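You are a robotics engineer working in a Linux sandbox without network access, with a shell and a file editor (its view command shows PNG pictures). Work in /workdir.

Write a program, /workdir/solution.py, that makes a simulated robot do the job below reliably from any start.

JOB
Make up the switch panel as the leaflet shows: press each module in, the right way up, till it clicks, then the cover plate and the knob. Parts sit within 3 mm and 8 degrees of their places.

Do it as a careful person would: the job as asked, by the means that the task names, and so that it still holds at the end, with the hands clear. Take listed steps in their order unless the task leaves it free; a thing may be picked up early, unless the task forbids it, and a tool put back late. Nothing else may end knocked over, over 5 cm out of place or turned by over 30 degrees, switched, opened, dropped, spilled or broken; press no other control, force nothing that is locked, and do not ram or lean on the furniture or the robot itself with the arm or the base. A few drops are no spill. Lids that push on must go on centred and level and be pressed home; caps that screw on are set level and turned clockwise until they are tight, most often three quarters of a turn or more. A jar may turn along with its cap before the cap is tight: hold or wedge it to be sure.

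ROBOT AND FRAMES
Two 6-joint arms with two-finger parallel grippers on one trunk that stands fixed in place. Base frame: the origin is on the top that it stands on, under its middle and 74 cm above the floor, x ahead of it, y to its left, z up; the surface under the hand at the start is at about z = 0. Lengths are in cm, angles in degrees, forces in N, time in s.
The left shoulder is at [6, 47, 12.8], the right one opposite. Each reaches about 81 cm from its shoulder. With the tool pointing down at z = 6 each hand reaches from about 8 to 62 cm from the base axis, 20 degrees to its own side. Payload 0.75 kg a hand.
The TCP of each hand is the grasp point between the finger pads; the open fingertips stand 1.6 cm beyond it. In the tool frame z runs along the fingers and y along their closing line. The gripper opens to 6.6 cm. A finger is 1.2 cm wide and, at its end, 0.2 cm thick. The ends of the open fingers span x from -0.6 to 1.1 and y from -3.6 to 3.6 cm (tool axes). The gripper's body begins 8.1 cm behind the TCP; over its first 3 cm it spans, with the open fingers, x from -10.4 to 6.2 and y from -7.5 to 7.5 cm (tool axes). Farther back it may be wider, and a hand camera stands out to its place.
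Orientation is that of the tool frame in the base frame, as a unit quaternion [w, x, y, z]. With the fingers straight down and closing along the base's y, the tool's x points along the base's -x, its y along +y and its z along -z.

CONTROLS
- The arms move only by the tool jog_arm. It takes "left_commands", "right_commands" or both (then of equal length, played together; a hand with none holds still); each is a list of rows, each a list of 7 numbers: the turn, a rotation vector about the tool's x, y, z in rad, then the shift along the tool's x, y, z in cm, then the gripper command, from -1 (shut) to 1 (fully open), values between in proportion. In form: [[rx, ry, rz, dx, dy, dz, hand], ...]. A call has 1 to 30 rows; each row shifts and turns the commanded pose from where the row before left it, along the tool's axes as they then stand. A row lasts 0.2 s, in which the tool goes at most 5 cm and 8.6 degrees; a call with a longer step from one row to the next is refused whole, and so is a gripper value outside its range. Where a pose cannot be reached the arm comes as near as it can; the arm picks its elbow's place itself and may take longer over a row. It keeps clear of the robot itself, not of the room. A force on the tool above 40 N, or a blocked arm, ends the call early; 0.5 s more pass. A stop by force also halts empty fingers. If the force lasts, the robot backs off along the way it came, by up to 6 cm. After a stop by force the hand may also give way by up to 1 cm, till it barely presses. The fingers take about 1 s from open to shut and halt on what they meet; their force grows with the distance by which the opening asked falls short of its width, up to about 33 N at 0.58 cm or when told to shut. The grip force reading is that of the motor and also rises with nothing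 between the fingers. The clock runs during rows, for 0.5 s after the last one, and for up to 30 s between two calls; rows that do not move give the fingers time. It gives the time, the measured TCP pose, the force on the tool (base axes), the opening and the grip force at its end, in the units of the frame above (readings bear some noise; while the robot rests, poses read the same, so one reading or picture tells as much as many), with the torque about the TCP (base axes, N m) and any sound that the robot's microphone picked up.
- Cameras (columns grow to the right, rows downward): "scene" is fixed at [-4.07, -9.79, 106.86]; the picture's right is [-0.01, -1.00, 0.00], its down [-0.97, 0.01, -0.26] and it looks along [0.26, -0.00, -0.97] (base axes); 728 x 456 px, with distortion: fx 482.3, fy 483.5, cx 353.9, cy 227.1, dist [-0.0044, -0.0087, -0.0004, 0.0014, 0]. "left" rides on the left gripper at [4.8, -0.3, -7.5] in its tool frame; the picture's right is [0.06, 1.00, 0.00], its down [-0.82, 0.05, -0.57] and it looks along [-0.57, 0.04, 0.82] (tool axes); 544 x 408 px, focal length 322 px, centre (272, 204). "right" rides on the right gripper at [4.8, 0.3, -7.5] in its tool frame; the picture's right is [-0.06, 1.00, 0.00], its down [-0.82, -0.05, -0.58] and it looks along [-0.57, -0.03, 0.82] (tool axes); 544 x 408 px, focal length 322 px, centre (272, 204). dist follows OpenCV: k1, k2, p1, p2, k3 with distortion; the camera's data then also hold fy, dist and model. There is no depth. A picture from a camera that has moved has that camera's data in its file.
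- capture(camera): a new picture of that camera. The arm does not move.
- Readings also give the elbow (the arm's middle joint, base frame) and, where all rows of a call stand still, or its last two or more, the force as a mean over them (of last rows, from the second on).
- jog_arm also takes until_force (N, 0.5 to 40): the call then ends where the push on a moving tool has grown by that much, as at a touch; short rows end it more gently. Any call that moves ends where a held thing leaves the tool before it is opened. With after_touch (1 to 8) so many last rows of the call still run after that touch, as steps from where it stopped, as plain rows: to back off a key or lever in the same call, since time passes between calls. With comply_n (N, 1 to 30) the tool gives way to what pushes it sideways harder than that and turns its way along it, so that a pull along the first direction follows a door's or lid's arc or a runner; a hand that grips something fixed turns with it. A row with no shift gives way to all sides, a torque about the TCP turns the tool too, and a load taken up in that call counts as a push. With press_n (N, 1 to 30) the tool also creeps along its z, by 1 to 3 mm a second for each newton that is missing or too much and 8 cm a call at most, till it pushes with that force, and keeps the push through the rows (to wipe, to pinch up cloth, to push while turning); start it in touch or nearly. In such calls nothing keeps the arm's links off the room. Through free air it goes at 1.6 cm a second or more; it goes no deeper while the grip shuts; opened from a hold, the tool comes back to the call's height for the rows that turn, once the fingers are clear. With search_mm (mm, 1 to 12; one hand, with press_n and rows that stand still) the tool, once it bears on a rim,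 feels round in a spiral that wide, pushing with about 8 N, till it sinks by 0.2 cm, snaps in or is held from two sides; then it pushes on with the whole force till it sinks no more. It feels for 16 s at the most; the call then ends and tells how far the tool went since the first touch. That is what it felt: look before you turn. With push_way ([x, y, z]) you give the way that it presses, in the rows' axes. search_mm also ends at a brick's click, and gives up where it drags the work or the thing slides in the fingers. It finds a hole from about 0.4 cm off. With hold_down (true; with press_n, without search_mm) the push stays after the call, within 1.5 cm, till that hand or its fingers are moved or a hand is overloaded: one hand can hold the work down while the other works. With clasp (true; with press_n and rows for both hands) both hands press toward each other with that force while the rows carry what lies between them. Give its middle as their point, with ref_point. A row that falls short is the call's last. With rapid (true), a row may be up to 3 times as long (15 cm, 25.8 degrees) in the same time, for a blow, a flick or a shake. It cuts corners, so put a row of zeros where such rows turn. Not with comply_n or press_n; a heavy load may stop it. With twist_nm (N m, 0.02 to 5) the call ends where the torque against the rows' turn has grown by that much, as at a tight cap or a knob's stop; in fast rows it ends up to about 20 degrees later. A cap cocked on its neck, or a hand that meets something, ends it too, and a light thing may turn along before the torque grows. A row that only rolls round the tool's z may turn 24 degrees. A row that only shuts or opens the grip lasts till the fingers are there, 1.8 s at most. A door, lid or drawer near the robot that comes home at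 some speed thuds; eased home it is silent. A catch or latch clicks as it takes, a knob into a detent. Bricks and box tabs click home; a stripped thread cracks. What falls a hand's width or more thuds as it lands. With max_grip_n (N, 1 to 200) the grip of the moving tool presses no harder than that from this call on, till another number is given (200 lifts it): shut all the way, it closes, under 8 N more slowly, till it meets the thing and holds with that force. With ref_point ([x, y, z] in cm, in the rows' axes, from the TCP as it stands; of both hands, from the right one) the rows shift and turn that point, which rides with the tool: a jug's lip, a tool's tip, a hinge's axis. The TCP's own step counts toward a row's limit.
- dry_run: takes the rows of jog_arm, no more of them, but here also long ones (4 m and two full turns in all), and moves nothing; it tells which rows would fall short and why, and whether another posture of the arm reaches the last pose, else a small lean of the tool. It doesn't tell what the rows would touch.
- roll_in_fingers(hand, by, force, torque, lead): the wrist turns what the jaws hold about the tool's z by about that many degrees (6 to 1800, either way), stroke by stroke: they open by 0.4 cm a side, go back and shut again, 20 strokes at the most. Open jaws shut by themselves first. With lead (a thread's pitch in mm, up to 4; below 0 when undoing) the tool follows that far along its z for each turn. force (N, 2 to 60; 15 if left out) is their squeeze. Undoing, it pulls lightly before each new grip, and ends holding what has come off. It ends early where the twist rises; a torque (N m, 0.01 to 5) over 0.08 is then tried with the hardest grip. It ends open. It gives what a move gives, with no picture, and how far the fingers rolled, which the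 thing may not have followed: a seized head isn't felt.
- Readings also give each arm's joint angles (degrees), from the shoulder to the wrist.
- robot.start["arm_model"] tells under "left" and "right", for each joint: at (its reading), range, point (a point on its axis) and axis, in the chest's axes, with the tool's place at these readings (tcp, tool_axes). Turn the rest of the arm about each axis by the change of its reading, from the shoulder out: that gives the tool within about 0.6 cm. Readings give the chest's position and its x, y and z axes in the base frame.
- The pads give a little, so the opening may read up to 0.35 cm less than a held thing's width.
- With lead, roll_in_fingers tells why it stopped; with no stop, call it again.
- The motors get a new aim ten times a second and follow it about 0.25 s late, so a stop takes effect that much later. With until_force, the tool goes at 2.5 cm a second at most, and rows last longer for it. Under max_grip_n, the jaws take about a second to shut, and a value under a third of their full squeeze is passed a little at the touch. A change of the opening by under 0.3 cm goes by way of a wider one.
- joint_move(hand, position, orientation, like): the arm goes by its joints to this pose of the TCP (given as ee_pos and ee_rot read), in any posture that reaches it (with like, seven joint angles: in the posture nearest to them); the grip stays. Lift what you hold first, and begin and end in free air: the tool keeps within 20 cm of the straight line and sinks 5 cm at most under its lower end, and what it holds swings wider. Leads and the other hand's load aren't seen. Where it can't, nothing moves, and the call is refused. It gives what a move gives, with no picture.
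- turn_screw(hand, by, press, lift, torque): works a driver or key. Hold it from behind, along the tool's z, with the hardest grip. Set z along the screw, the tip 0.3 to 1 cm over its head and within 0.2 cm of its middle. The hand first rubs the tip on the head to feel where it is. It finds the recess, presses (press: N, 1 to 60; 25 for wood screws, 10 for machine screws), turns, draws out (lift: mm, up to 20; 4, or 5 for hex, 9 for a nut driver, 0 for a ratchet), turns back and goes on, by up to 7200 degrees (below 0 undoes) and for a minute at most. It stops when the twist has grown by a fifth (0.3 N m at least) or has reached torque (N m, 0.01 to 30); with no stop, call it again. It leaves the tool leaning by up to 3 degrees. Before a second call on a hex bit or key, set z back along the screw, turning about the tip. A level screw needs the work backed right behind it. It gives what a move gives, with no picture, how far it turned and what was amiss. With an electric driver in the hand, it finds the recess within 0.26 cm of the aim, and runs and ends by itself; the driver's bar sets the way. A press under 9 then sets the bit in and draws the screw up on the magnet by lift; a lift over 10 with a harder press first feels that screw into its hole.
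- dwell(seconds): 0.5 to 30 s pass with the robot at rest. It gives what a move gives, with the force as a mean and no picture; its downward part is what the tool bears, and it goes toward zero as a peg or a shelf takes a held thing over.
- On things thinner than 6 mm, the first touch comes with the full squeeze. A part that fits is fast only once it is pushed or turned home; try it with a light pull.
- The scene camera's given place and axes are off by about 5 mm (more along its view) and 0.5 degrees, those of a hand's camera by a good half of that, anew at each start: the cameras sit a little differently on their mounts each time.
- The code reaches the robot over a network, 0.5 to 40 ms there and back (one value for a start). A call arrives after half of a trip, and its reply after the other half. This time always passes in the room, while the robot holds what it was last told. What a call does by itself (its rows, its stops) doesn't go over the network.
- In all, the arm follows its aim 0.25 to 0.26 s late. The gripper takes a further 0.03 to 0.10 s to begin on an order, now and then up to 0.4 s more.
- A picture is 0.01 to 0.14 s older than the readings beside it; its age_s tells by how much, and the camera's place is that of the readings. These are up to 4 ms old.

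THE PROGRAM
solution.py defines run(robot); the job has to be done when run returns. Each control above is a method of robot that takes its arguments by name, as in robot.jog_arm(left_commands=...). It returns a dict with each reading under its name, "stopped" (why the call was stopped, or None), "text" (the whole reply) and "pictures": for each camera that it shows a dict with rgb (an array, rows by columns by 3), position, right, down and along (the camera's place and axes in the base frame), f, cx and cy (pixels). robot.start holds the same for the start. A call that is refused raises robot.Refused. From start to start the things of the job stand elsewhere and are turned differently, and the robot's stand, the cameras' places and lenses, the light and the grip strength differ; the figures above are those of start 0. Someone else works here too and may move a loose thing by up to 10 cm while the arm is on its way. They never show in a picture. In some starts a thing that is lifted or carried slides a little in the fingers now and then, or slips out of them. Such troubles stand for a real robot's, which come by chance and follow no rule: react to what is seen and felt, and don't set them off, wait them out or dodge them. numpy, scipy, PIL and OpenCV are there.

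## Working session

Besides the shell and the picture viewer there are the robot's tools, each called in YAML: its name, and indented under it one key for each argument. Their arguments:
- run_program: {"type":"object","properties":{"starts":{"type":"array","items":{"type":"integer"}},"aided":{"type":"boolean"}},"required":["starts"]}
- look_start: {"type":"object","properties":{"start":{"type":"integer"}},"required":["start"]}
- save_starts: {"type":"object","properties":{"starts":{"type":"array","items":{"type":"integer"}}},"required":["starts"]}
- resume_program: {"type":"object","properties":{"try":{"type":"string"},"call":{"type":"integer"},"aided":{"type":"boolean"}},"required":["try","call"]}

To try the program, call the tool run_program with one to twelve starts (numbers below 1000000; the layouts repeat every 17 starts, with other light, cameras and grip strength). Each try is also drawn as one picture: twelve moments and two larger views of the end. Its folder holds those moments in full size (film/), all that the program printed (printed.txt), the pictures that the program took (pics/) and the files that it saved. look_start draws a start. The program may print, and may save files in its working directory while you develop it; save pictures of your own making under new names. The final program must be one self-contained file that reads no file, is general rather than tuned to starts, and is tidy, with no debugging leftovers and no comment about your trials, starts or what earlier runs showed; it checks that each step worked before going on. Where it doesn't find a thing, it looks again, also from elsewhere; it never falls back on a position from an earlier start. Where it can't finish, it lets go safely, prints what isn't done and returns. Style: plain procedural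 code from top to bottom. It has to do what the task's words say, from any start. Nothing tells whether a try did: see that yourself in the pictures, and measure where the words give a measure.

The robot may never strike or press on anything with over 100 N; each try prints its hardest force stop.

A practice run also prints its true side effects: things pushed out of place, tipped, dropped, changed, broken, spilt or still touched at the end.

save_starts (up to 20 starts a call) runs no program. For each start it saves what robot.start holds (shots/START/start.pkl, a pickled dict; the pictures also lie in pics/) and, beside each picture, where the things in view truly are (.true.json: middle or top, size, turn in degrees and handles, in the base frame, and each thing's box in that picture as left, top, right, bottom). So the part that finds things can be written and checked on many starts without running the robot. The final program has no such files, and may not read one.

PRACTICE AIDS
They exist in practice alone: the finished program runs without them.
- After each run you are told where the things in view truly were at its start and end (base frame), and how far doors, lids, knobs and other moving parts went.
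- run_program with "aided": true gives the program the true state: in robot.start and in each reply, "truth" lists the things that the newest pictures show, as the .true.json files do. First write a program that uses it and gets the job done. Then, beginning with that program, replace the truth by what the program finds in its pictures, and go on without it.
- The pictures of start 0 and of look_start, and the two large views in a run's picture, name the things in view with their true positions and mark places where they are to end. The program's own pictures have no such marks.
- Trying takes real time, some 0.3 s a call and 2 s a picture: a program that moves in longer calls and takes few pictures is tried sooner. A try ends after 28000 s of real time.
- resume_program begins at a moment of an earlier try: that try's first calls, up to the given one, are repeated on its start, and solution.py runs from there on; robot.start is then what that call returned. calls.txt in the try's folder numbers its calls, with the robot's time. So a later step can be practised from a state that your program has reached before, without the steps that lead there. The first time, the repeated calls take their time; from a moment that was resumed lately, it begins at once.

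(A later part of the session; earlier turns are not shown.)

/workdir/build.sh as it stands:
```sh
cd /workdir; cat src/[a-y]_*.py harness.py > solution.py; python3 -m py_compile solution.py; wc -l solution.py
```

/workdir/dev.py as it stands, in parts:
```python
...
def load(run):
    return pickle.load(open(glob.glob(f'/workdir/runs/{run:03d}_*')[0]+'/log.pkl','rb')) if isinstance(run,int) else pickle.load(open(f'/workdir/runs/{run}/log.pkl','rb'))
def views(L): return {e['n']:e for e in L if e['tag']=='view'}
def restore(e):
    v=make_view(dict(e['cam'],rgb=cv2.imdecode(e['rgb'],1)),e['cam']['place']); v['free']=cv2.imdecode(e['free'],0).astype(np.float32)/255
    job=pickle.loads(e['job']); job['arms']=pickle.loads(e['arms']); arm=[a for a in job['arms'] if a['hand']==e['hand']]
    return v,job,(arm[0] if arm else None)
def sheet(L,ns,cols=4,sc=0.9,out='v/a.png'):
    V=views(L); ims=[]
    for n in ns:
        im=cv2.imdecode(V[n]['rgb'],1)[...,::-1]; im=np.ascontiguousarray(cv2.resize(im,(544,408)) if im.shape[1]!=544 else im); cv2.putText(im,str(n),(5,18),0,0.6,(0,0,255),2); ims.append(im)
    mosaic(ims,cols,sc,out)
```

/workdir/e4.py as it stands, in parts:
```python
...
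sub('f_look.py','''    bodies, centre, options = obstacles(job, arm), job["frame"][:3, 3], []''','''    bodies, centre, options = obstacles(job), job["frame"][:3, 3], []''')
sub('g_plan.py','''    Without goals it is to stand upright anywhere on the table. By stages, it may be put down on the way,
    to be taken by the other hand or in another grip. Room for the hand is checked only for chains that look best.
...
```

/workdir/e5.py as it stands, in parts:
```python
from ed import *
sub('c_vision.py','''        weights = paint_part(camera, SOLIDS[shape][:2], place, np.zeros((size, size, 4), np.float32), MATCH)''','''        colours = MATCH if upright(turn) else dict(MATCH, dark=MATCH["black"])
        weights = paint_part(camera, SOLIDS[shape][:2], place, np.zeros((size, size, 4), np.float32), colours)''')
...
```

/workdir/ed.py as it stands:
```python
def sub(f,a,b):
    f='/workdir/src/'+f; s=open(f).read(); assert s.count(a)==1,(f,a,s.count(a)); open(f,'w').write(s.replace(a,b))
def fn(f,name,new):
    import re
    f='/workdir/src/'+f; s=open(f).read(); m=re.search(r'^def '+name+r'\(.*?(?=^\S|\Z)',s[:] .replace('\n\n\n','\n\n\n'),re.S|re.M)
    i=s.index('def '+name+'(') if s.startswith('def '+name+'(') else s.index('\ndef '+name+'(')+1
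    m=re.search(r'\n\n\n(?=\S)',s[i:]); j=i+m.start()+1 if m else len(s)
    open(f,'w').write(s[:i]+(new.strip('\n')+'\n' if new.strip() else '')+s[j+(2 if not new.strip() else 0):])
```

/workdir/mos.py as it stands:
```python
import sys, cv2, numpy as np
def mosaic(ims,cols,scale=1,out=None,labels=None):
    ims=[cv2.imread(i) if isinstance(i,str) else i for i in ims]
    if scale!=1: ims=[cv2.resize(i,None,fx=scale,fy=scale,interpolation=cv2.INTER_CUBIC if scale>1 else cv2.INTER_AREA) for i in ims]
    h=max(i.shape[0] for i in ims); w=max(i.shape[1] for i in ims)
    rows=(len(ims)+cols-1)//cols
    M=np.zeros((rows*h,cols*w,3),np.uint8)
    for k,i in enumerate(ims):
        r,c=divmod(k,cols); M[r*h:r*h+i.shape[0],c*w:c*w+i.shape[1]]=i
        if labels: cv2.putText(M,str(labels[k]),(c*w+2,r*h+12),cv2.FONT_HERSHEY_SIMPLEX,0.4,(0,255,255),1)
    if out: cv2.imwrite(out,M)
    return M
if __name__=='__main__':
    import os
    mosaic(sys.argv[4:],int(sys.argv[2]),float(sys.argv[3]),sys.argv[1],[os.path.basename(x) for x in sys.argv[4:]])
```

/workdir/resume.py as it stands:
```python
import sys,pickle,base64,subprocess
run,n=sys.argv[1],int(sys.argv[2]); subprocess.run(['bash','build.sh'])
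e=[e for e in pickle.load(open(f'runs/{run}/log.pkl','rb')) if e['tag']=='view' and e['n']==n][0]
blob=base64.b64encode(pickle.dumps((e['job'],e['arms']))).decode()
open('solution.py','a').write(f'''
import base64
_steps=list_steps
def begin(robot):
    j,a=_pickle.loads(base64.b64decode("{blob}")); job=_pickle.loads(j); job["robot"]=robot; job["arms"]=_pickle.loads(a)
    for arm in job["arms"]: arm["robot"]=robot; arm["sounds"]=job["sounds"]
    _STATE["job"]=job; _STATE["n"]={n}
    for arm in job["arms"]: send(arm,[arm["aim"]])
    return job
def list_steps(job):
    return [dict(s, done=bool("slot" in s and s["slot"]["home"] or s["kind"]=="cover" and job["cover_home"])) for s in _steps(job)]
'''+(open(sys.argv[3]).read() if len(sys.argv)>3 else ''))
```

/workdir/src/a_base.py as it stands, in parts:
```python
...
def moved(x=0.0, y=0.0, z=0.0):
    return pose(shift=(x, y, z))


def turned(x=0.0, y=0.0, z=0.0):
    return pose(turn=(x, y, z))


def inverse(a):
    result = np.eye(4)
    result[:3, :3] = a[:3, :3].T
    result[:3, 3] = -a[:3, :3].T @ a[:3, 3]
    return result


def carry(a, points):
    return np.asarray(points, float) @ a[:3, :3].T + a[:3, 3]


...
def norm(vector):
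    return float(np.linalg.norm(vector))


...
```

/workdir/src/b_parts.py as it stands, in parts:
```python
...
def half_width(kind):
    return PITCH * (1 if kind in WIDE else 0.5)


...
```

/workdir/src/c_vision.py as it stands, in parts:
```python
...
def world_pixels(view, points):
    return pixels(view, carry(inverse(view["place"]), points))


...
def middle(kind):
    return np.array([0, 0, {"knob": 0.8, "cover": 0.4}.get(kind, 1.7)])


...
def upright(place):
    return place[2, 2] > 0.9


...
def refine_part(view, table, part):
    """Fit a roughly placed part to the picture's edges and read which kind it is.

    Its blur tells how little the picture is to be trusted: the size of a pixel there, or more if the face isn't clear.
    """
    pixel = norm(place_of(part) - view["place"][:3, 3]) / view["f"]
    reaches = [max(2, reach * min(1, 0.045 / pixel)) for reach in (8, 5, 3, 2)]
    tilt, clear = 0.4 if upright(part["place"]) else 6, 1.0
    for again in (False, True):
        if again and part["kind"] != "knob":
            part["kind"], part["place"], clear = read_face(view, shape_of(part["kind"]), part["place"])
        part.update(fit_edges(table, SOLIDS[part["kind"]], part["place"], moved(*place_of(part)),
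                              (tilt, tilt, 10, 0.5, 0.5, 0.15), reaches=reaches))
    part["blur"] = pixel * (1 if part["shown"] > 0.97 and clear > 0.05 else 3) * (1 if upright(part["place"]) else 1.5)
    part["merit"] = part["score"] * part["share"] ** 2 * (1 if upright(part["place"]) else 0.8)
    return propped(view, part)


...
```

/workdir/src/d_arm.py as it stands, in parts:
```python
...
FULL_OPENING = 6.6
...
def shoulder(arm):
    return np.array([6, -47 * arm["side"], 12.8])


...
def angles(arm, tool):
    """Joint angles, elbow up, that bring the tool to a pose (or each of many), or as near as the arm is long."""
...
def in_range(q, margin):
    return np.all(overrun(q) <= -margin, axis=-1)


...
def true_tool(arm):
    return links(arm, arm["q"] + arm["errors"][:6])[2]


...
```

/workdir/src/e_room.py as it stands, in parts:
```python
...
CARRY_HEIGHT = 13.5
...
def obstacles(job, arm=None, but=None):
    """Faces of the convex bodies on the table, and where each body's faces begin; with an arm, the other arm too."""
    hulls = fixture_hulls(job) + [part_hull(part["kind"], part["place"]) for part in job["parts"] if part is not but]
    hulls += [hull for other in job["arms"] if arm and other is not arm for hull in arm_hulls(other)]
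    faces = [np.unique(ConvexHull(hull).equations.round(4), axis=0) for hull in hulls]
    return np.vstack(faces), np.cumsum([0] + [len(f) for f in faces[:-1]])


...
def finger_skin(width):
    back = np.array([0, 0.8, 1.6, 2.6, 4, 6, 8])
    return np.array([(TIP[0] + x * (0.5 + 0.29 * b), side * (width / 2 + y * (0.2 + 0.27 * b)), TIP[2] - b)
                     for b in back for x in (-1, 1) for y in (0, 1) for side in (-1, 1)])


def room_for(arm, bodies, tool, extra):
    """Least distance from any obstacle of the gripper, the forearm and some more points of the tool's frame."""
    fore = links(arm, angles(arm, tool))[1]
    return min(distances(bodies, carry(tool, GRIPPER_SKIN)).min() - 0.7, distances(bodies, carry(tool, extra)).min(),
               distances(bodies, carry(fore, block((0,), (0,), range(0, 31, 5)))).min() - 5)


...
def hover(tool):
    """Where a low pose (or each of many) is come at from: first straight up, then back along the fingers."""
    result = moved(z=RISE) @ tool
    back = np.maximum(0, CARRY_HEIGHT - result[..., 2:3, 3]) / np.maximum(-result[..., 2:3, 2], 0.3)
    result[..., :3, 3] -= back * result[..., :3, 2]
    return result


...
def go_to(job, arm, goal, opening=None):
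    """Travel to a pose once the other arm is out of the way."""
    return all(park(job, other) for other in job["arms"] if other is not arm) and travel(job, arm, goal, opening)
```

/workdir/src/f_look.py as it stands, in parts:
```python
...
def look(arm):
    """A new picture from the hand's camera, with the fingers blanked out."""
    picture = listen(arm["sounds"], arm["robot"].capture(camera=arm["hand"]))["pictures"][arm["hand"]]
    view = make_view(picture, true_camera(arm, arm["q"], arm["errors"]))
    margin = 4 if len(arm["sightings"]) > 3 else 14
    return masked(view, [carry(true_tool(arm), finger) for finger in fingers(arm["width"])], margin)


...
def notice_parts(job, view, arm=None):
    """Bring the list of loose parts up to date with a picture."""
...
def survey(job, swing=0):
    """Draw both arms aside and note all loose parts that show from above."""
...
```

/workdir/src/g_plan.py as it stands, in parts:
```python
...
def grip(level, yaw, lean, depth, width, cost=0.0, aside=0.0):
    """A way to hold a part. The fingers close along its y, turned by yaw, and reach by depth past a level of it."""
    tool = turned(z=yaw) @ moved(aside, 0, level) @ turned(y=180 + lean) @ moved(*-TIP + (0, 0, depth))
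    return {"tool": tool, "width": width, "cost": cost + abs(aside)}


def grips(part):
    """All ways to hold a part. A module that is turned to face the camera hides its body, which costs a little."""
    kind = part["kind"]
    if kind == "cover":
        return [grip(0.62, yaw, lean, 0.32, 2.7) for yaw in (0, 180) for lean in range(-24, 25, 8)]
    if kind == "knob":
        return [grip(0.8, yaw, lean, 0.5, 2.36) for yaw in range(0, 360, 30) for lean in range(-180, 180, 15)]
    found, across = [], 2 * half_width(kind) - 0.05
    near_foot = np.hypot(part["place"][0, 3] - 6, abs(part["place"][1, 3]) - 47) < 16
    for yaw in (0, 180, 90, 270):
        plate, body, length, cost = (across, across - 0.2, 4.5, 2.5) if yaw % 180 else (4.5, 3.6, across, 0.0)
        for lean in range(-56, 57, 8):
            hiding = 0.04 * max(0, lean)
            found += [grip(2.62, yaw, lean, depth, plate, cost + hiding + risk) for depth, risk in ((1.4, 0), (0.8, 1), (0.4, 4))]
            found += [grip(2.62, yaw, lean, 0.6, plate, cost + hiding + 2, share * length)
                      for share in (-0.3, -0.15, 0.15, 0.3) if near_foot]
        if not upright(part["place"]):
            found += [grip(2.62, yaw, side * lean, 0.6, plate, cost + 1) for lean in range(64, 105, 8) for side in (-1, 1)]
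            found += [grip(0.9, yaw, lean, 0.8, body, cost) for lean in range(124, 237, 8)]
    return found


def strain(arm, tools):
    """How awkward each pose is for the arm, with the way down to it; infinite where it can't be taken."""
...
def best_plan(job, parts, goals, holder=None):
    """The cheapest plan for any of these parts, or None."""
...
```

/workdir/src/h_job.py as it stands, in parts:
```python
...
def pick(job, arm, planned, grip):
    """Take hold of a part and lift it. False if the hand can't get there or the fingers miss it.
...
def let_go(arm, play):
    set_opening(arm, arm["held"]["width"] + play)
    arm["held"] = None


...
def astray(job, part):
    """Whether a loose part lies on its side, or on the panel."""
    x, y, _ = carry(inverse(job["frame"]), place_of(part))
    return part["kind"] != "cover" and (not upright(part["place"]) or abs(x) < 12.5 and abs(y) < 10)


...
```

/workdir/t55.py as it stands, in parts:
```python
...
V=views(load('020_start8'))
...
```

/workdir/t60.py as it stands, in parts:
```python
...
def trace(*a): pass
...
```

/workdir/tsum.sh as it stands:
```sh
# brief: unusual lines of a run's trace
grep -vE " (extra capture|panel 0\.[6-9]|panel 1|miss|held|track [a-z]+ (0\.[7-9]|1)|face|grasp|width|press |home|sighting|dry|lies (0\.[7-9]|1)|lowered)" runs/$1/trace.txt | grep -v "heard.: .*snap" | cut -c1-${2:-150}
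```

View /workdir/v/a.png

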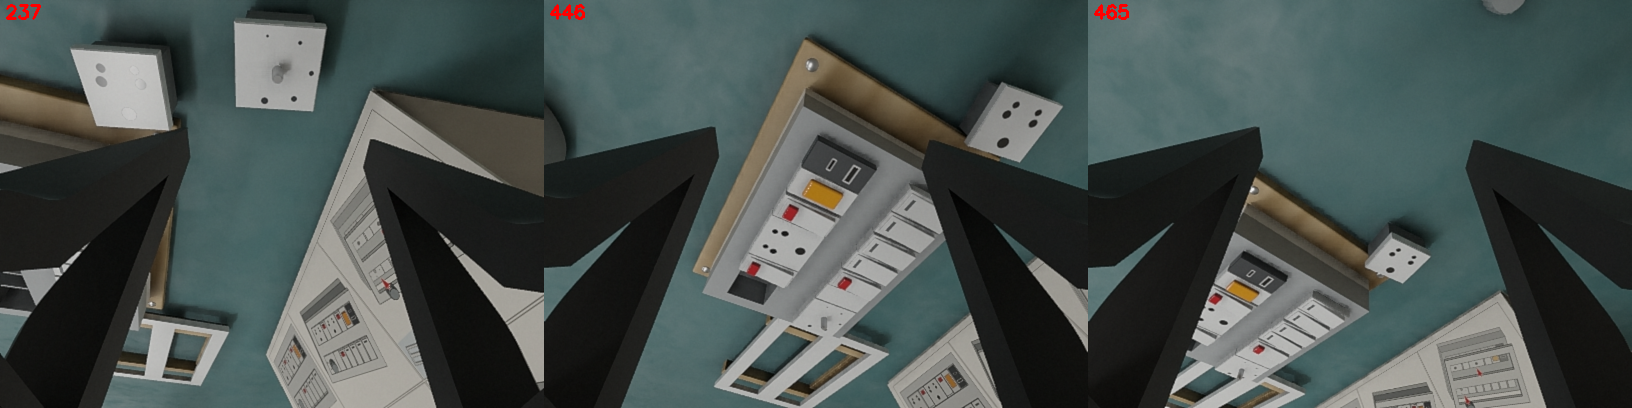

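```bash
cd /workdir && python3 t56.py 021_start11 33.9 20.4 237 446 465; bash tsum.sh 021_start11 | tail -40 | cut -c1-130
```

```text
237 False
   False blank score 11.4 match 0.81 shown 0.99 tilt 0 -> blank share 0.64 support 7.4 merit 4.7 blur 0.07 [34.01 21.01  1.51]
   False socket score 15.2 match 0.88 shown 0.71 tilt 0 -> regulator share 0.47 support 4.4 merit 3.3 blur 0.21 [34.2  20.26  1.57]
   False charger score 4.9 match 0.37 shown 1.00 tilt 0 -> blank share 0.31 support -0.9 merit 0.5 blur 0.07 [34.28 21.08  1.72]
   False knob score 2.6 match 0.50 shown 1.00 tilt 0 -> knob share 0.43 support 1.0 merit 0.5 blur 0.07 [35.04 21.1   0.81]
   True blank score 8.6 match 0.65 shown 0.89 tilt 87 -> blank share 0.45 support 1.9 merit 1.4 blur 0.32 [33.69 20.28  1.09]
   True socket score 11.0 match 0.69 shown 0.71 tilt 87 -> regulator share 0.33 support -0.7 merit 1.0 blur 0.30 [34.61 20.33  2.17]
   True charger score 5.5 match 0.40 shown 0.97 tilt 87 -> charger share 0.47 support 1.7 merit 1.0 blur 0.32 [34.26 20.44  1.12]
   True knob score 1.9 match 0.39 shown 1.00 tilt 90 -> knob share 0.38 support 0.3 merit 0.2 blur 0.11 [32.24 20.24  1.15]
446 True
   False blank score 10.0 match 0.77 shown 0.91 tilt 0 -> plain share 0.54 support 4.5 merit 2.9 blur 0.26 [33.22 20.26  1.63]
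   False socket score 17.7 match 0.84 shown 0.87 tilt 0 -> socket share 0.91 support 30.3 merit 14.7 blur 0.26 [34.34 20.49  1.6 ]
   False charger score 4.9 match 0.40 shown 0.92 tilt 0 -> plain share 0.55 support 4.8 merit 1.5 blur 0.25 [33.21 20.26  1.65]
   False knob score 3.2 match 0.62 shown 0.98 tilt 0 -> knob share 0.25 support -1.1 merit 0.2 blur 0.09 [33.68 19.22  0.8 ]
   True blank score 9.0 match 0.63 shown 0.94 tilt 87 -> blank share 0.43 support 1.8 merit 1.3 blur 0.40 [34.86 20.63  1.07]
   True socket score 11.7 match 0.63 shown 0.88 tilt 87 -> socket share 0.55 support 5.0 merit 2.9 blur 0.38 [33.89 20.42  2.26]
   True charger score 5.9 match 0.44 shown 0.96 tilt 87 -> charger share 0.39 support 0.7 merit 0.7 blur 0.40 [33.83 20.33  1.21]
   True knob score 1.5 match 0.33 shown 0.91 tilt 90 -> knob share 0.25 support -0.9 merit 0.1 blur 0.39 [33.82 19.29  1.21]
465 True
   False blank score 11.7 match 0.83 shown 0.98 tilt 0 -> blank share 0.54 support 3.1 merit 3.4 blur 0.29 [34.27 21.03  1.66]
   False socket score 14.2 match 0.87 shown 0.68 tilt 0 -> socket share 0.94 support 15.5 merit 12.6 blur 0.30 [34.39 20.44  1.68]
   False charger score 6.1 match 0.48 shown 0.96 tilt 0 -> blank share 0.54 support 3.1 merit 1.8 blur 0.29 [34.27 21.03  1.67]
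   False knob score 3.3 match 0.61 shown 1.00 tilt 0 -> knob share 0.50 support 1.2 merit 0.8 blur 0.10 [33.5  20.39  0.82]
   True blank score 7.9 match 0.67 shown 0.79 tilt 87 -> blank share 0.42 support 0.9 merit 1.1 blur 0.47 [35.66 19.81  1.14]
   True socket score 7.9 match 0.47 shown 0.72 tilt 87 -> socket share 0.36 support 0.2 merit 0.8 blur 0.44 [34.08 20.43  2.26]
   True charger score 6.6 match 0.50 shown 0.94 tilt 180 -> charger share 0.59 support 2.8 merit 1.8 blur 0.45 [34.47 21.    1.32]
   True knob score 2.2 match 0.43 shown 0.98 tilt 90 -> knob share 0.44 support 0.7 merit 0.3 blur 0.15 [33.01 20.4   1.15]
 569 1155.3 LOOK FURTHER socket [ 36.  -14.    1.5]
 571 1158.1 LOOK FURTHER socket [8.  0.  1.5]
 574 1167.8 LOOK FURTHER socket [ 8.  14.   1.5]
 576 1170.7 LOOK FURTHER socket [50.   0.   1.5]
 579 1179.8 LOOK FURTHER socket [50.  14.   1.5]
 581 1182.7 LOOK FURTHER socket [22.  28.   1.5]
 583 1190.0 LOOK FURTHER socket [36.  28.   1.5]
 585 1194.6 LOOK FURTHER socket [  8.  -14.    1.5]
 588 1202.6 LOOK FURTHER socket [ 50.  -14.    1.5]
 590 1207.7 LOOK FURTHER socket [ 8.  28.   1.5]
 593 1217.4 LOOK FURTHER socket [50.  28.   1.5]
 596 1226.8 LOOK FURTHER socket [ 22.  -28.    1.5]
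 599 1233.9 LOOK FURTHER socket [ 36.  -28.    1.5]
 601 1236.7 LOOK FURTHER socket [-6.   0.   1.5]
 605 1247.3 LOOK FURTHER socket [-6.  14.   1.5]
 608 1258.2 LOOK FURTHER socket [22.  42.   1.5]
 610 1264.6 LOOK FURTHER socket [36.  42.   1.5]
 612 1268.1 LOOK FURTHER socket [  8.  -28.    1.5]
 615 1275.0 LOOK FURTHER socket [ -6.  -14.    1.5]
 617 1278.5 LOOK FURTHER socket [ 50.  -28.    1.5]
 620 1286.7 LOOK FURTHER socket [-6.  28.   1.5]
 623 1295.7 LOOK FURTHER socket [ 8.  42.   1.5]
 623 1295.7 LOOK FURTHER socket [50.  42.   1.5]
 625 1304.6 LOOK FURTHER socket [ 22.  -42.    1.5]
 628 1310.0 LOOK FURTHER socket [ -6.  -28.    1.5]
 630 1315.7 LOOK FURTHER socket [ 36.  -42.    1.5]
 632 1322.8 LOOK FURTHER socket [-6.  42.   1.5]
 636 1335.5 LOOK FURTHER socket [22.  56.   1.5]
 639 1348.4 LOOK FURTHER socket [  8.  -42.    1.5]
 639 1348.4 LOOK FURTHER socket [36.  56.   1.5]
 641 1352.5 LOOK FURTHER socket [ 50.  -42.    1.5]
 644 1357.7 LOOK FURTHER socket [ 8.  56.   1.5]
 648 1370.0 LOOK FURTHER socket [50.  56.   1.5]
 651 1380.5 LOOK FURTHER socket [ -6.  -42.    1.5]
 655 1394.0 LOOK FURTHER socket [-6.  56.   1.5]
 655 1394.0 LOOK FURTHER socket [ 22.  -56.    1.5]
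 658 1408.0 LOOK FURTHER socket [ 36.  -56.    1.5]
 660 1414.2 LOOK FURTHER socket [  8.  -56.    1.5]
 662 1419.1 LOOK FURTHER socket [ 50.  -56.    1.5]
 664 1426.8 LOOK FURTHER socket [ -6.  -56.    1.5]
```

View /workdir/v/a.png

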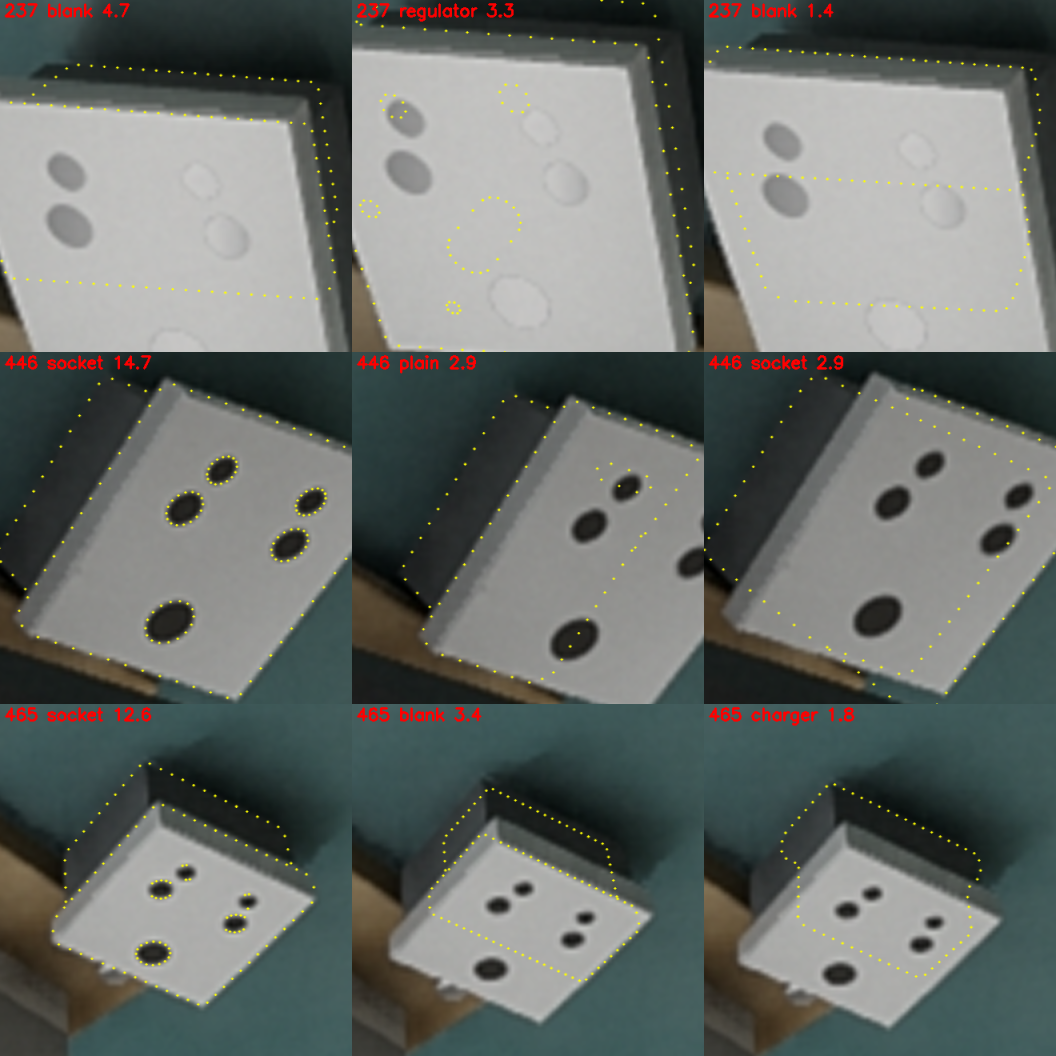

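```bash
cd /workdir && cp -r src src_022 && python3 - <<'E'
from ed import *
sub('c_vision.py','''    part["blur"] = pixel * (1 if part["shown"] > 0.97 and clear > 0.05 else 3) * (1 if upright(part["place"]) else 1.5)
''','''    part["blur"] = pixel * (1 if part["shown"] > 0.97 and clear > 0.05 else 3) * (1 if upright(part["place"]) else 1.5)
    part["blur"] *= np.clip(0.85 / (part["share"] + 0.01), 1, 1.5) ** 6
''')
sub('c_vision.py','the size of a pixel there, or more if the face isn\'t clear.','the size of a pixel there, or more if the part is\n    partly hidden, fits badly or has no clear face.')
sub('g_plan.py','''    if kind == "knob":
        return [grip(0.8, yaw, lean, 0.5, 2.36) for yaw in range(0, 360, 30) for lean in range(-180, 180, 15)]
    found, across = [], 2 * half_width(kind) - 0.05
    near_foot = np.hypot(part["place"][0, 3] - 6, abs(part["place"][1, 3]) - 47) < 16
''','''    near_foot = np.hypot(part["place"][0, 3] - 6, abs(part["place"][1, 3]) - 47) < 16
    if kind == "knob":
        leans = range(-48, 49, 8) if upright(part["place"]) else range(-180, 180, 15)
        return [grip(0.8, yaw, lean, depth, 2.3, risk) for yaw in range(0, 360, 10 if near_foot else 30) for lean in leans
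                for depth, risk in ((0.5, 0), (0.2, 2))]
    found, across = [], 2 * half_width(kind) - 0.05
''')
E
grep -h "width" runs/021_start{8,13,14}/trace.txt | grep "2.36"; cat t55.py; python3 - <<'E'
exec(open("dev.py").read())
L=load('021_start16'); V=views(L); print([n for n in V if n>540]); e=V[max(V)]
for t in V[[n for n in V if n>559][1]]['truth']: print({k:v for k,v in t.items() if k!='box'})
E
```

```text
 920 1034.5 width 2.24 2.36
 940 1071.1 width 2.27 2.36
 604  921.5 width 2.26 2.36
 623  958.4 width 2.29 2.36
 520  873.2 width 2.20 2.36
exec(open("dev.py").read())
V=views(load('020_start8'))
def allowed(*a): return True
def show_plan(m): 
    print(m and ('%.1f'%m['cost'],m['arm']['hand'],m['grip']['width'],six(m['grip']['tool']@turned(y=180)),six(m['end']),'tilt',np.degrees(np.arccos(m['end'][2,2]))))
v,job,arm=restore(V[199]); t=time.time(); show_plan(best_plan(job,[arm['held']],[],arm)); print(time.time()-t)
for n in (207,209,211,213,215,220,223,1046,1048):
    v,job,arm=restore(V[n]); 
    for p in job['parts']:
        if norm(place_of(p)[:2]-(4,-12))<4:
            print(n,p['kind'],place_of(p),'tilt %.0f'%np.degrees(np.arccos(p['place'][2,2])),p['blur'],p.get('share')); t=time.time()
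            if astray(job,p): show_plan(best_plan(job,[p],[])); print(time.time()-t)
[546, 549, 551, 556, 560, 562, 563, 566, 569, 572, 574, 577, 580]
{'name': 'plain rocker module', 'centre': [31.2, -1.6, 4.7], 'size': [2.2, 4.5, 3.5], 'yaw': -90.0, 'tilt': 0, 'foot_top_z': [3.0, 6.5]}
{'name': 'plain rocker module', 'centre': [31.2, 0.6, 4.7], 'size': [2.2, 4.5, 3.5], 'yaw': -90.0, 'tilt': 0, 'foot_top_z': [3.0, 6.5]}
{'name': 'plain rocker module', 'centre': [31.2, -3.9, 4.8], 'size': [2.2, 4.5, 3.5], 'yaw': -90.0, 'tilt': 1, 'foot_top_z': [3.0, 6.5]}
{'name': 'plain rocker module', 'centre': [31.2, 2.9, 4.7], 'size': [2.2, 4.5, 3.5], 'yaw': -90.0, 'tilt': 0, 'foot_top_z': [3.0, 6.5]}
{'name': 'red-lit rocker module', 'centre': [31.2, -6.1, 4.8], 'size': [2.2, 4.5, 3.6], 'yaw': -90.0, 'tilt': 0, 'foot_top_z': [3.0, 6.6]}
{'name': 'blank module', 'centre': [31.2, -8.4, 4.6], 'size': [2.2, 4.5, 3.0], 'yaw': 90.0, 'tilt': 1, 'foot_top_z': [3.0, 6.1]}
{'name': 'fan regulator module', 'centre': [31.2, -11.7, 5.1], 'size': [4.4, 4.5, 4.1], 'yaw': -90.0, 'tilt': 0, 'foot_top_z': [3.0, 7.2]}
{'name': 'black charger module', 'centre': [23.9, 2.9, 4.5], 'size': [2.2, 4.5, 3.0], 'yaw': -90.0, 'tilt': 1, 'foot_top_z': [3.0, 6.1]}
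{'name': 'amber lamp module', 'centre': [23.8, 0.6, 4.7], 'size': [2.2, 4.5, 3.4], 'yaw': -90.0, 'tilt': 1, 'foot_top_z': [3.0, 6.5]}
{'name': 'red-lit rocker module', 'centre': [23.9, -1.6, 4.8], 'size': [2.2, 4.5, 3.6], 'yaw': -90.0, 'tilt': 1, 'foot_top_z': [3.0, 6.7]}
{'name': 'socket module', 'centre': [23.9, -11.7, 4.5], 'size': [4.4, 4.5, 3.0], 'yaw': -90.0, 'tilt': 0, 'foot_top_z': [3.0, 6.1]}
{'name': 'red-lit rocker module', 'centre': [23.9, -8.3, 4.9], 'size': [2.2, 4.5, 3.6], 'yaw': -90.0, 'tilt': 2, 'foot_top_z': [3.0, 6.7]}
{'name': 'socket module', 'centre': [23.9, -5.0, 4.5], 'size': [4.4, 4.5, 3.0], 'yaw': -90.0, 'tilt': 0, 'foot_top_z': [3.0, 6.1]}
{'name': 'grey regulator knob', 'centre': [11.7, 34.3, 0.8], 'size': [2.4, 2.4, 1.6], 'yaw': 39.0, 'tilt': 0, 'foot_top_z': [0.0, 1.6]}
{'name': 'white cover plate', 'centre': [39.6, -16.2, 3.7], 'size': [20.8, 15.6, 0.8], 'yaw': -92.0, 'tilt': 25, 'foot_top_z': [0.0, 7.3]}
{'name': 'beech plate rest', 'centre': [37.9, -33.9, 0.8], 'size': [15.2, 16.0, 1.6], 'yaw': -101.0, 'tilt': 0, 'foot_top_z': [0.0, 1.6]}
```

```bash
cd /workdir && sed -i 's/depth, 2.3, risk/depth, 2.36, risk/' src/g_plan.py && python3 - <<'E'
exec(open("dev.py").read())
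ims=[]
for run,lo,hi in (('019_start8',900,1640),('019_start5',465,615),('021_start16',559,600)):
    L=load(run); V=views(L); tilted=None; out=[]
    for n in sorted(V):
        if not lo<=n<=hi or not V[n]['hand']: continue
        v,job,arm=restore(V[n])
        for t in V[n]['truth'] or []:
            c=np.array(t['centre']); loc=carry(inverse(job['frame']),c)
            odd = (t['tilt']>20 or 'module' in t['name'] and c[2]>6.2) and abs(loc[0])<16 and abs(loc[1])<14
            if odd:
                px=world_pixels(v,c); 
                if 30<px[0]<514 and 30<px[1]<380 and v['free'][int(px[1]),int(px[0])]>0: out.append((n,t['name'][:6],t['centre'],t['tilt'],round(norm(c-v['place'][:3,3]))))
    print(run,len(out),out[:14])
E
```

```text
019_start8 121 [(905, 'red-li', [18.9, -7.3, 6.1], 74, 15), (908, 'red-li', [18.9, -7.3, 6.1], 74, 20), (1039, 'red-li', [18.9, -7.3, 6.1], 74, 15), (1039, 'red-li', [19.0, -6.8, 12.6], 0, 10), (1043, 'red-li', [18.9, -7.4, 6.2], 77, 12), (1043, 'red-li', [18.9, -6.6, 9.0], 2, 10), (1045, 'red-li', [18.8, -7.3, 6.1], 68, 11), (1045, 'red-li', [19.0, -5.7, 8.5], 22, 9), (1057, 'red-li', [18.8, -7.3, 6.1], 67, 29), (1069, 'red-li', [18.8, -7.3, 6.1], 67, 16), (1069, 'red-li', [18.8, -6.0, 12.1], 1, 10), (1079, 'red-li', [18.9, -7.5, 6.2], 77, 12), (1079, 'red-li', [19.0, -6.6, 9.0], 1, 10), (1081, 'red-li', [18.9, -7.4, 6.2], 77, 12)]
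019_start5 7 [(468, 'red-li', [16.8, -28.0, 11.3], 1, 11), (472, 'red-li', [21.1, -21.7, 7.0], 0, 20), (517, 'red-li', [21.1, -21.7, 7.0], 0, 37), (530, 'red-li', [21.1, -21.7, 7.0], 0, 22), (535, 'red-li', [21.1, -21.7, 7.0], 0, 34), (613, 'red-li', [21.1, -21.7, 7.0], 0, 15), (613, 'socket', [24.0, -22.3, 12.2], 0, 10)]
021_start16 1 [(560, 'white ', [39.6, -16.2, 3.7], 25, 24)]
```

```bash
cd /workdir && ls runs/021_start14; grep -c . runs/021_start14/calls.txt; grep -c dry runs/021_start14/calls.txt; grep -c " dry " runs/021_start14/trace.txt; tail -3 runs/021_start14/calls.txt; tail -3 runs/021_start14/trace.txt | cut -c1-150; grep -E "STEP|plan" runs/021_start14/trace.txt | cut -c1-110; grep -c " dry " runs/021_start1[136]/trace.txt; grep -c dry runs/021_start1[136]/calls.txt
```

```text
calls.txt
film
film.png
log.pkl
pics
printed.txt
solution.py
trace.txt
543
2
2
541 905.3 s jog_arm
542 905.3 s capture
543 910.7 s jog_arm
 538  901.4 press 8 [ 0.13 -0.05 -0.02]
 542  905.3 panel 0.78 [ 0.31 -0.   -0.36 -0.07 -0.03  0.02]
 542  905.3 lies 0.71 [ 1.07  0.37  0.    0.04 -0.03 -0.08]
  40   96.0 STEP plain
  40   96.0 plan plain 5.00 left [31.76 40.97] 4.50 [ 0.   -0.    0.    0.28  0.    2.82] [31.19 13.05  4.38] 
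  48  110.2 plan plain 5.96 left held 4.50 [ 0.31 -0.35  0.05  0.22  0.02  2.7 ] [31.19 13.05  4.38] 0
  71  147.4 STEP plain
  71  147.4 plan plain 5.89 left [ 0.89 14.12] 4.50 [ 0.   -0.    0.    0.28  0.    2.82] [31.23 10.8   4.38] 
  79  163.2 plan plain 5.13 left held 4.50 [0.02 0.02 0.07 0.33 0.01 2.78] [31.23 10.8   4.38] 0
 101  199.2 STEP plain
 101  199.2 plan plain 7.31 left [50.95 25.88] 4.50 [-12.56   0.   179.56  -0.31   0.     2.78] [31.26  8.55  
 106  209.9 plan plain 9.39 right [ 26.23 -11.85] 4.50 [ 25.05  -0.   178.25  -0.21   0.     2.89] [31.26  8.5
 117  235.1 plan plain 9.73 right held 4.50 [ -25.5     0.22 -177.9    -0.28   -0.01    2.7 ] [31.26  8.55  4.
 143  274.6 STEP plain
 145  280.5 plan plain 5.00 left [43.74 29.02] 4.50 [ 0.   -0.    0.    0.28  0.    2.82] [31.29  6.3   4.38] 
 153  297.7 plan plain 5.03 left held 4.50 [ 0.32 -0.16 -0.26  0.32  0.02  2.87] [31.29  6.3   4.38] 0
 174  328.7 STEP red
 174  328.7 plan red 5.02 left [20.46 26.29] 4.50 [ 0.   -0.    0.    0.28  0.    2.82] [31.33  4.05  4.38] 0
 182  342.3 plan red 5.75 left held 4.50 [-0.17 -0.09  0.11  0.38  0.02  2.72] [31.33  4.05  4.38] 0
 207  379.4 STEP blank
 207  379.4 plan blank 5.03 left [ 7.35 21.6 ] 4.50 [  0.    -0.   180.    -0.28   0.     2.82] [31.36  1.8   
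 215  391.4 plan blank 5.51 left held 4.50 [  0.27   0.06 179.99  -0.24  -0.02   2.74] [31.36  1.8   4.38] 1
 240  428.6 STEP regulator
 240  428.6 plan regulator 6.71 left [46.92 16.84] 4.50 [ 0.   -8.    0.    0.25  0.    2.86] [31.41 -1.58  4.
 248  440.1 plan regulator 6.07 left held 4.50 [ 0.12 -7.92  0.08  0.29  0.03  2.79] [31.41 -1.58  4.38] 0
 267  465.1 STEP charger
 267  465.1 plan charger 5.63 left [29.61 32.66] 4.50 [ 0.   -0.    0.    0.28  0.    2.82] [23.89 12.94  4.38
 270  474.0 plan charger 5.01 left [29.25 32.38] 4.50 [ 0.   -0.    0.    0.28  0.    2.82] [23.89 12.94  4.38
 280  493.0 plan charger 5.09 left held 4.50 [-0.65  0.07 -0.12  0.18  0.06  2.83] [23.89 12.94  4.38] 0
 302  524.0 STEP amber
 302  524.0 plan amber 8.66 right [ 12.82 -14.52] 4.50 [  0.   -16.     0.     0.21   0.     2.89] [23.93 10.6
 311  542.4 plan amber 8.23 right held 4.50 [  0.03 -15.76  -0.07   0.25   0.01   2.81] [23.93 10.69  4.38] 1
 352  609.3 STEP red
 352  609.3 plan red 6.91 left [12.5  -3.17] 4.50 [ 0.   -0.    0.    0.28  0.    2.82] [23.96  8.44  4.38] 0
 361  630.6 plan red 5.31 left held 4.50 [-0.37 -0.01 -0.01  0.13  0.03  2.78] [23.96  8.44  4.38] 0
 387  667.6 STEP socket
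 387  667.6 plan socket 5.03 left [30.77 22.87] 4.50 [ 0.   -0.    0.    0.28  0.    2.82] [24.01  5.06  4.38]
 395  679.0 plan socket 5.57 left held 4.50 [ 0.04 -0.07  0.13  0.23  0.02  2.73] [24.01  5.06  4.38] 0
 415  704.2 STEP red
 415  704.2 plan red 5.00 right [ 22.76 -29.92] 4.50 [  0.    -0.   180.    -0.28   0.     2.82] [24.06  1.69 
 426  724.6 plan red 5.02 right held 4.50 [  -0.79   -0.25 -179.88   -0.26   -0.      2.91] [24.06  1.69  4.38
 448  756.5 STEP socket
 448  756.5 plan socket 5.03 left [46.61 37.71] 4.50 [ 0.   -0.    0.    0.28  0.    2.82] [24.11 -1.69  4.38]
 457  774.3 plan socket 5.81 left held 4.50 [0.23 0.27 0.12 0.21 0.02 2.71] [24.11 -1.69  4.38] 0
 478  807.2 STEP cover
 478  807.2 plan cover 6.23 right [ 38.43 -19.95] 2.70 [ 12.56  -0.   179.56  -0.1    0.     1.93] [27.66  5.1
 487  824.2 plan cover 6.75 right held 2.70 [ 12.46   0.02 179.32  -0.05   0.     1.84] [27.66  5.12  6.68] 0
 511  859.2 STEP knob
 512  859.2 plan knob 6.34 left [19.44 34.83] 2.36 [ -0.    -0.   -30.     0.24  -0.14   1.9 ] [31.41 -1.58  6
 522  876.2 plan knob 6.40 left held 2.36 [ -0.21  -0.09 -29.99   0.08  -0.03   1.94] [31.41 -1.58  6.73] 4
runs/021_start11/trace.txt:2
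runs/021_start13/trace.txt:67
runs/021_start16/trace.txt:38
runs/021_start11/calls.txt:2
runs/021_start13/calls.txt:67
runs/021_start16/calls.txt:38
```

```bash
cd /workdir && python3 - <<'E'
from ed import *
fn('f_look.py','look_at','''
def look_at(job, spot, count=1, distance=24):
    """Note the loose parts round a spot with the hands' cameras, from so many sides. Gives the pictures."""
    bodies, options, views = obstacles(job), [], []
    for arm, tilt, roll in itertools.product(job["arms"], (0, 20, 40), range(-135, 136, 45)):
        x, y, _ = spot - shoulder(arm)
        tool = turned(z=np.degrees(np.arctan2(y, x))) @ turned(y=180 - tilt) @ turned(z=roll)
        ray = carry(tool, (-0.35, 0, 0.94))
        tool[:3, 3] = spot - distance * ray - carry(tool, arm["mount"][:3, 3])
        if tool[2, 3] > CARRY_HEIGHT and in_range(angles(arm, tool), 5) and room_for(arm, bodies, tool, finger_skin(FULL_OPENING)) > 2:
            options.append((ray[2] + np.hypot(x, y) / 100 + abs(roll) / 2000, arm, tool, spot - distance * ray))
    for attempt in range(count + 2):
        options.sort(key=lambda option: option[0] + sum(max(0, 0.6 - norm(option[3] - view["place"][:3, 3]) / distance)
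                                                        for view in views))
        if options and len(views) < count:
            _, arm, tool, _ = options.pop(0)
            if go_to(job, arm, tool, FULL_OPENING):
                views.append(look(arm))
                notice_parts(job, views[-1], arm)
    return views
''')
E
cat > x4.py <<'E'
import os
def _run(robot):
    job=begin(robot); steps=list_steps(job); rng=np.random.default_rng(int.from_bytes(os.urandom(4),'little')); todo=[s for s in steps if not s["done"]]; drops=0
    first=todo[0]; rest=[s for s in todo[1:] if s["kind"]!="cover"]; rng.shuffle(rest)
    for step in [first]+rest:
        if drops>=4: break
        for _ in range(3):
            if any(a["held"] for a in job["arms"]): break
            m=best_plan(job,[p for p in job["parts"] if p["kind"]==step["kind"] and not astray(job,p)],[job["frame"]@t@moved(z=3) for t in step["targets"]])
            if m: pick(job,m["arm"],m["part"],m["grip"])
        arm=next((a for a in job["arms"] if a["held"]),None)
        if not arm: continue
        kind=arm["held"]["kind"]
        for _ in range(30):
            xy=rng.uniform(-1,1,2)*((15,12) if kind=="cover" else (11.5,9))
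            tool=job["frame"]@moved(*xy,3)@turned(z=rng.normal()*20+180*rng.integers(2))@inverse(arm["held"]["in_hand"])
            if strain(arm,tool)<np.inf and go_to(job,arm,moved(z=rng.uniform(0,3))@hover(tool)): break
        place=true_tool(arm)@arm["held"]["in_hand"]; spot=carry(place,middle(kind))*(1,1,0)+(0,0,4)
        let_go(arm,2.5); drops+=1; job["upset"]=True; trace("DROP",kind,*spot)
        look_at(job,spot,4,30 if kind=="cover" else 24)
        if kind=="cover": survey(job)
        trace("DROPEND")
    survey(job)
E
python3 resume.py 021_start14 182 x4.py
```

```text
1875 solution.py
```

resume_program:
  try: "021_start14"
  call: 182
  aided: true

```text
start 14: the program ran to its end; ended at 551 s after 81 calls; force stops 0; side effects: none; picture: runs/023_start14/film.png
truly, at the start (base frame, cm): plain rocker module middle [0.8, 14.1, 1.7], turned 57.0 degrees; plain rocker module middle [26.0, -12.0, 1.7], turned -11.0 degrees; plain rocker module middle [31.7, 40.6, 1.7], turned 96.0 degrees; plain rocker module middle [50.8, 25.5, 1.7], turned -83.0 degrees; red-lit rocker module middle [12.1, -3.0, 1.8], turned -83.0 degrees; blank module middle [7.4, 21.7, 1.5], turned 110.0 degrees; fan regulator module middle [46.8, 16.6, 2.1], turned -93.0 degrees; black charger module middle [29.4, 32.2, 1.5], turned -66.0 degrees; amber lamp module middle [12.6, -14.6, 1.7], turned 118.0 degrees; red-lit rocker module middle [20.4, 26.1, 1.8], turned -177.0 degrees; socket module middle [30.7, 22.8, 1.5], turned -105.0 degrees; red-lit rocker module middle [22.2, -30.3, 1.8], turned -123.0 degrees; socket module middle [46.8, 37.4, 1.5], turned 51.0 degrees; grey regulator knob middle [19.7, 34.7, 0.8], turned 167.0 degrees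; white cover plate middle [38.3, -20.2, 2.0], turned -95.0 degrees; beech plate rest middle [38.3, -20.2, 0.8], turned -95.0 degrees
truly, at the end (base frame, cm): plain rocker module middle [31.2, 10.6, 4.7], turned -90.0 degrees; plain rocker module middle [31.2, 8.4, 4.8], turned -90.0 degrees; plain rocker module middle [31.2, 12.9, 4.7], turned -90.0 degrees; plain rocker module middle [31.2, 6.1, 4.7], turned -90.0 degrees; red-lit rocker module middle [12.1, -2.9, 1.8], turned -82.0 degrees; blank module middle [25.0, 0.4, 6.7], turned 139.0 degrees; fan regulator module middle [13.6, 5.8, 1.9], turned 67.0 degrees; black charger module middle [29.4, 32.2, 1.5], turned -66.0 degrees; amber lamp module middle [12.6, -14.6, 1.7], turned 118.0 degrees; red-lit rocker module middle [2.5, -6.0, 1.1], turned -142.0 degrees; socket module middle [23.7, 7.7, 7.4], turned -26.0 degrees; red-lit rocker module middle [22.2, -30.3, 1.8], turned -123.0 degrees; socket module middle [46.8, 37.4, 1.5], turned 51.0 degrees; grey regulator knob middle [19.7, 34.7, 0.8], turned 167.0 degrees; white cover plate middle [38.3, -20.2, 2.0], turned -95.0 degrees; beech plate rest middle [38.3, -20.2, 0.8], turned -95.0 degrees
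wall 237 cpu 23 sim 550 calls 263
```

```bash
cd /workdir && grep -E "DROP" runs/023_start14/trace.txt; python3 - <<'E'
exec(open("dev.py").read())
import re
L=load('023_start14'); V=views(L); T=open('runs/023_start14/trace.txt').read().split('\n')
a=[int(l.split()[0]) for l in T if 'DROP ' in l]; b=[int(l.split()[0]) for l in T if 'DROPEND' in l]
sheet(L,[n for n in V if any(x<n<=y for x,y in zip(a,b))],4,0.7)
E
```

```text
 186  349.1 DROP red 31.66 4.15 4.00
 195  371.4 DROPEND
 205  388.7 DROP socket 24.05 3.29 4.00
 216  421.7 DROPEND
 227  445.2 DROP regulator 24.54 1.77 4.00
 238  484.1 DROPEND
 251  512.2 DROP blank 24.06 7.47 4.00
 261  546.3 DROPEND
```

View /workdir/v/a.png

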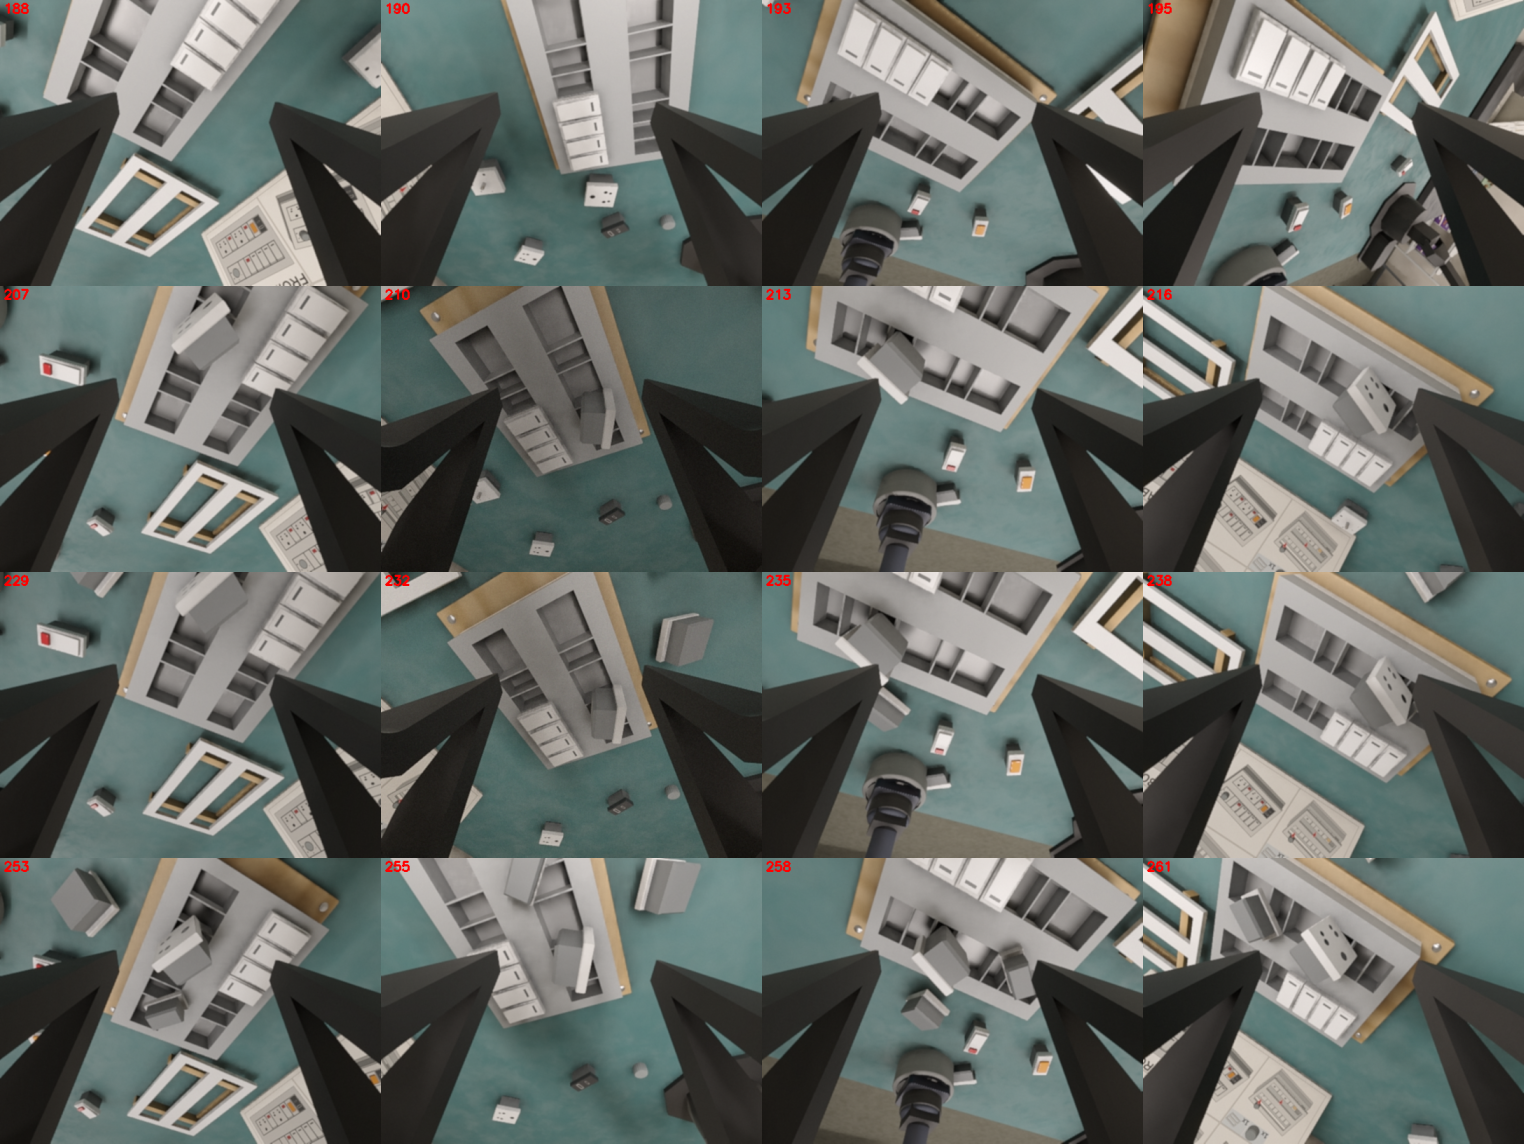

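```bash
cd /workdir && bash build.sh
```

```text
1875 solution.py
```

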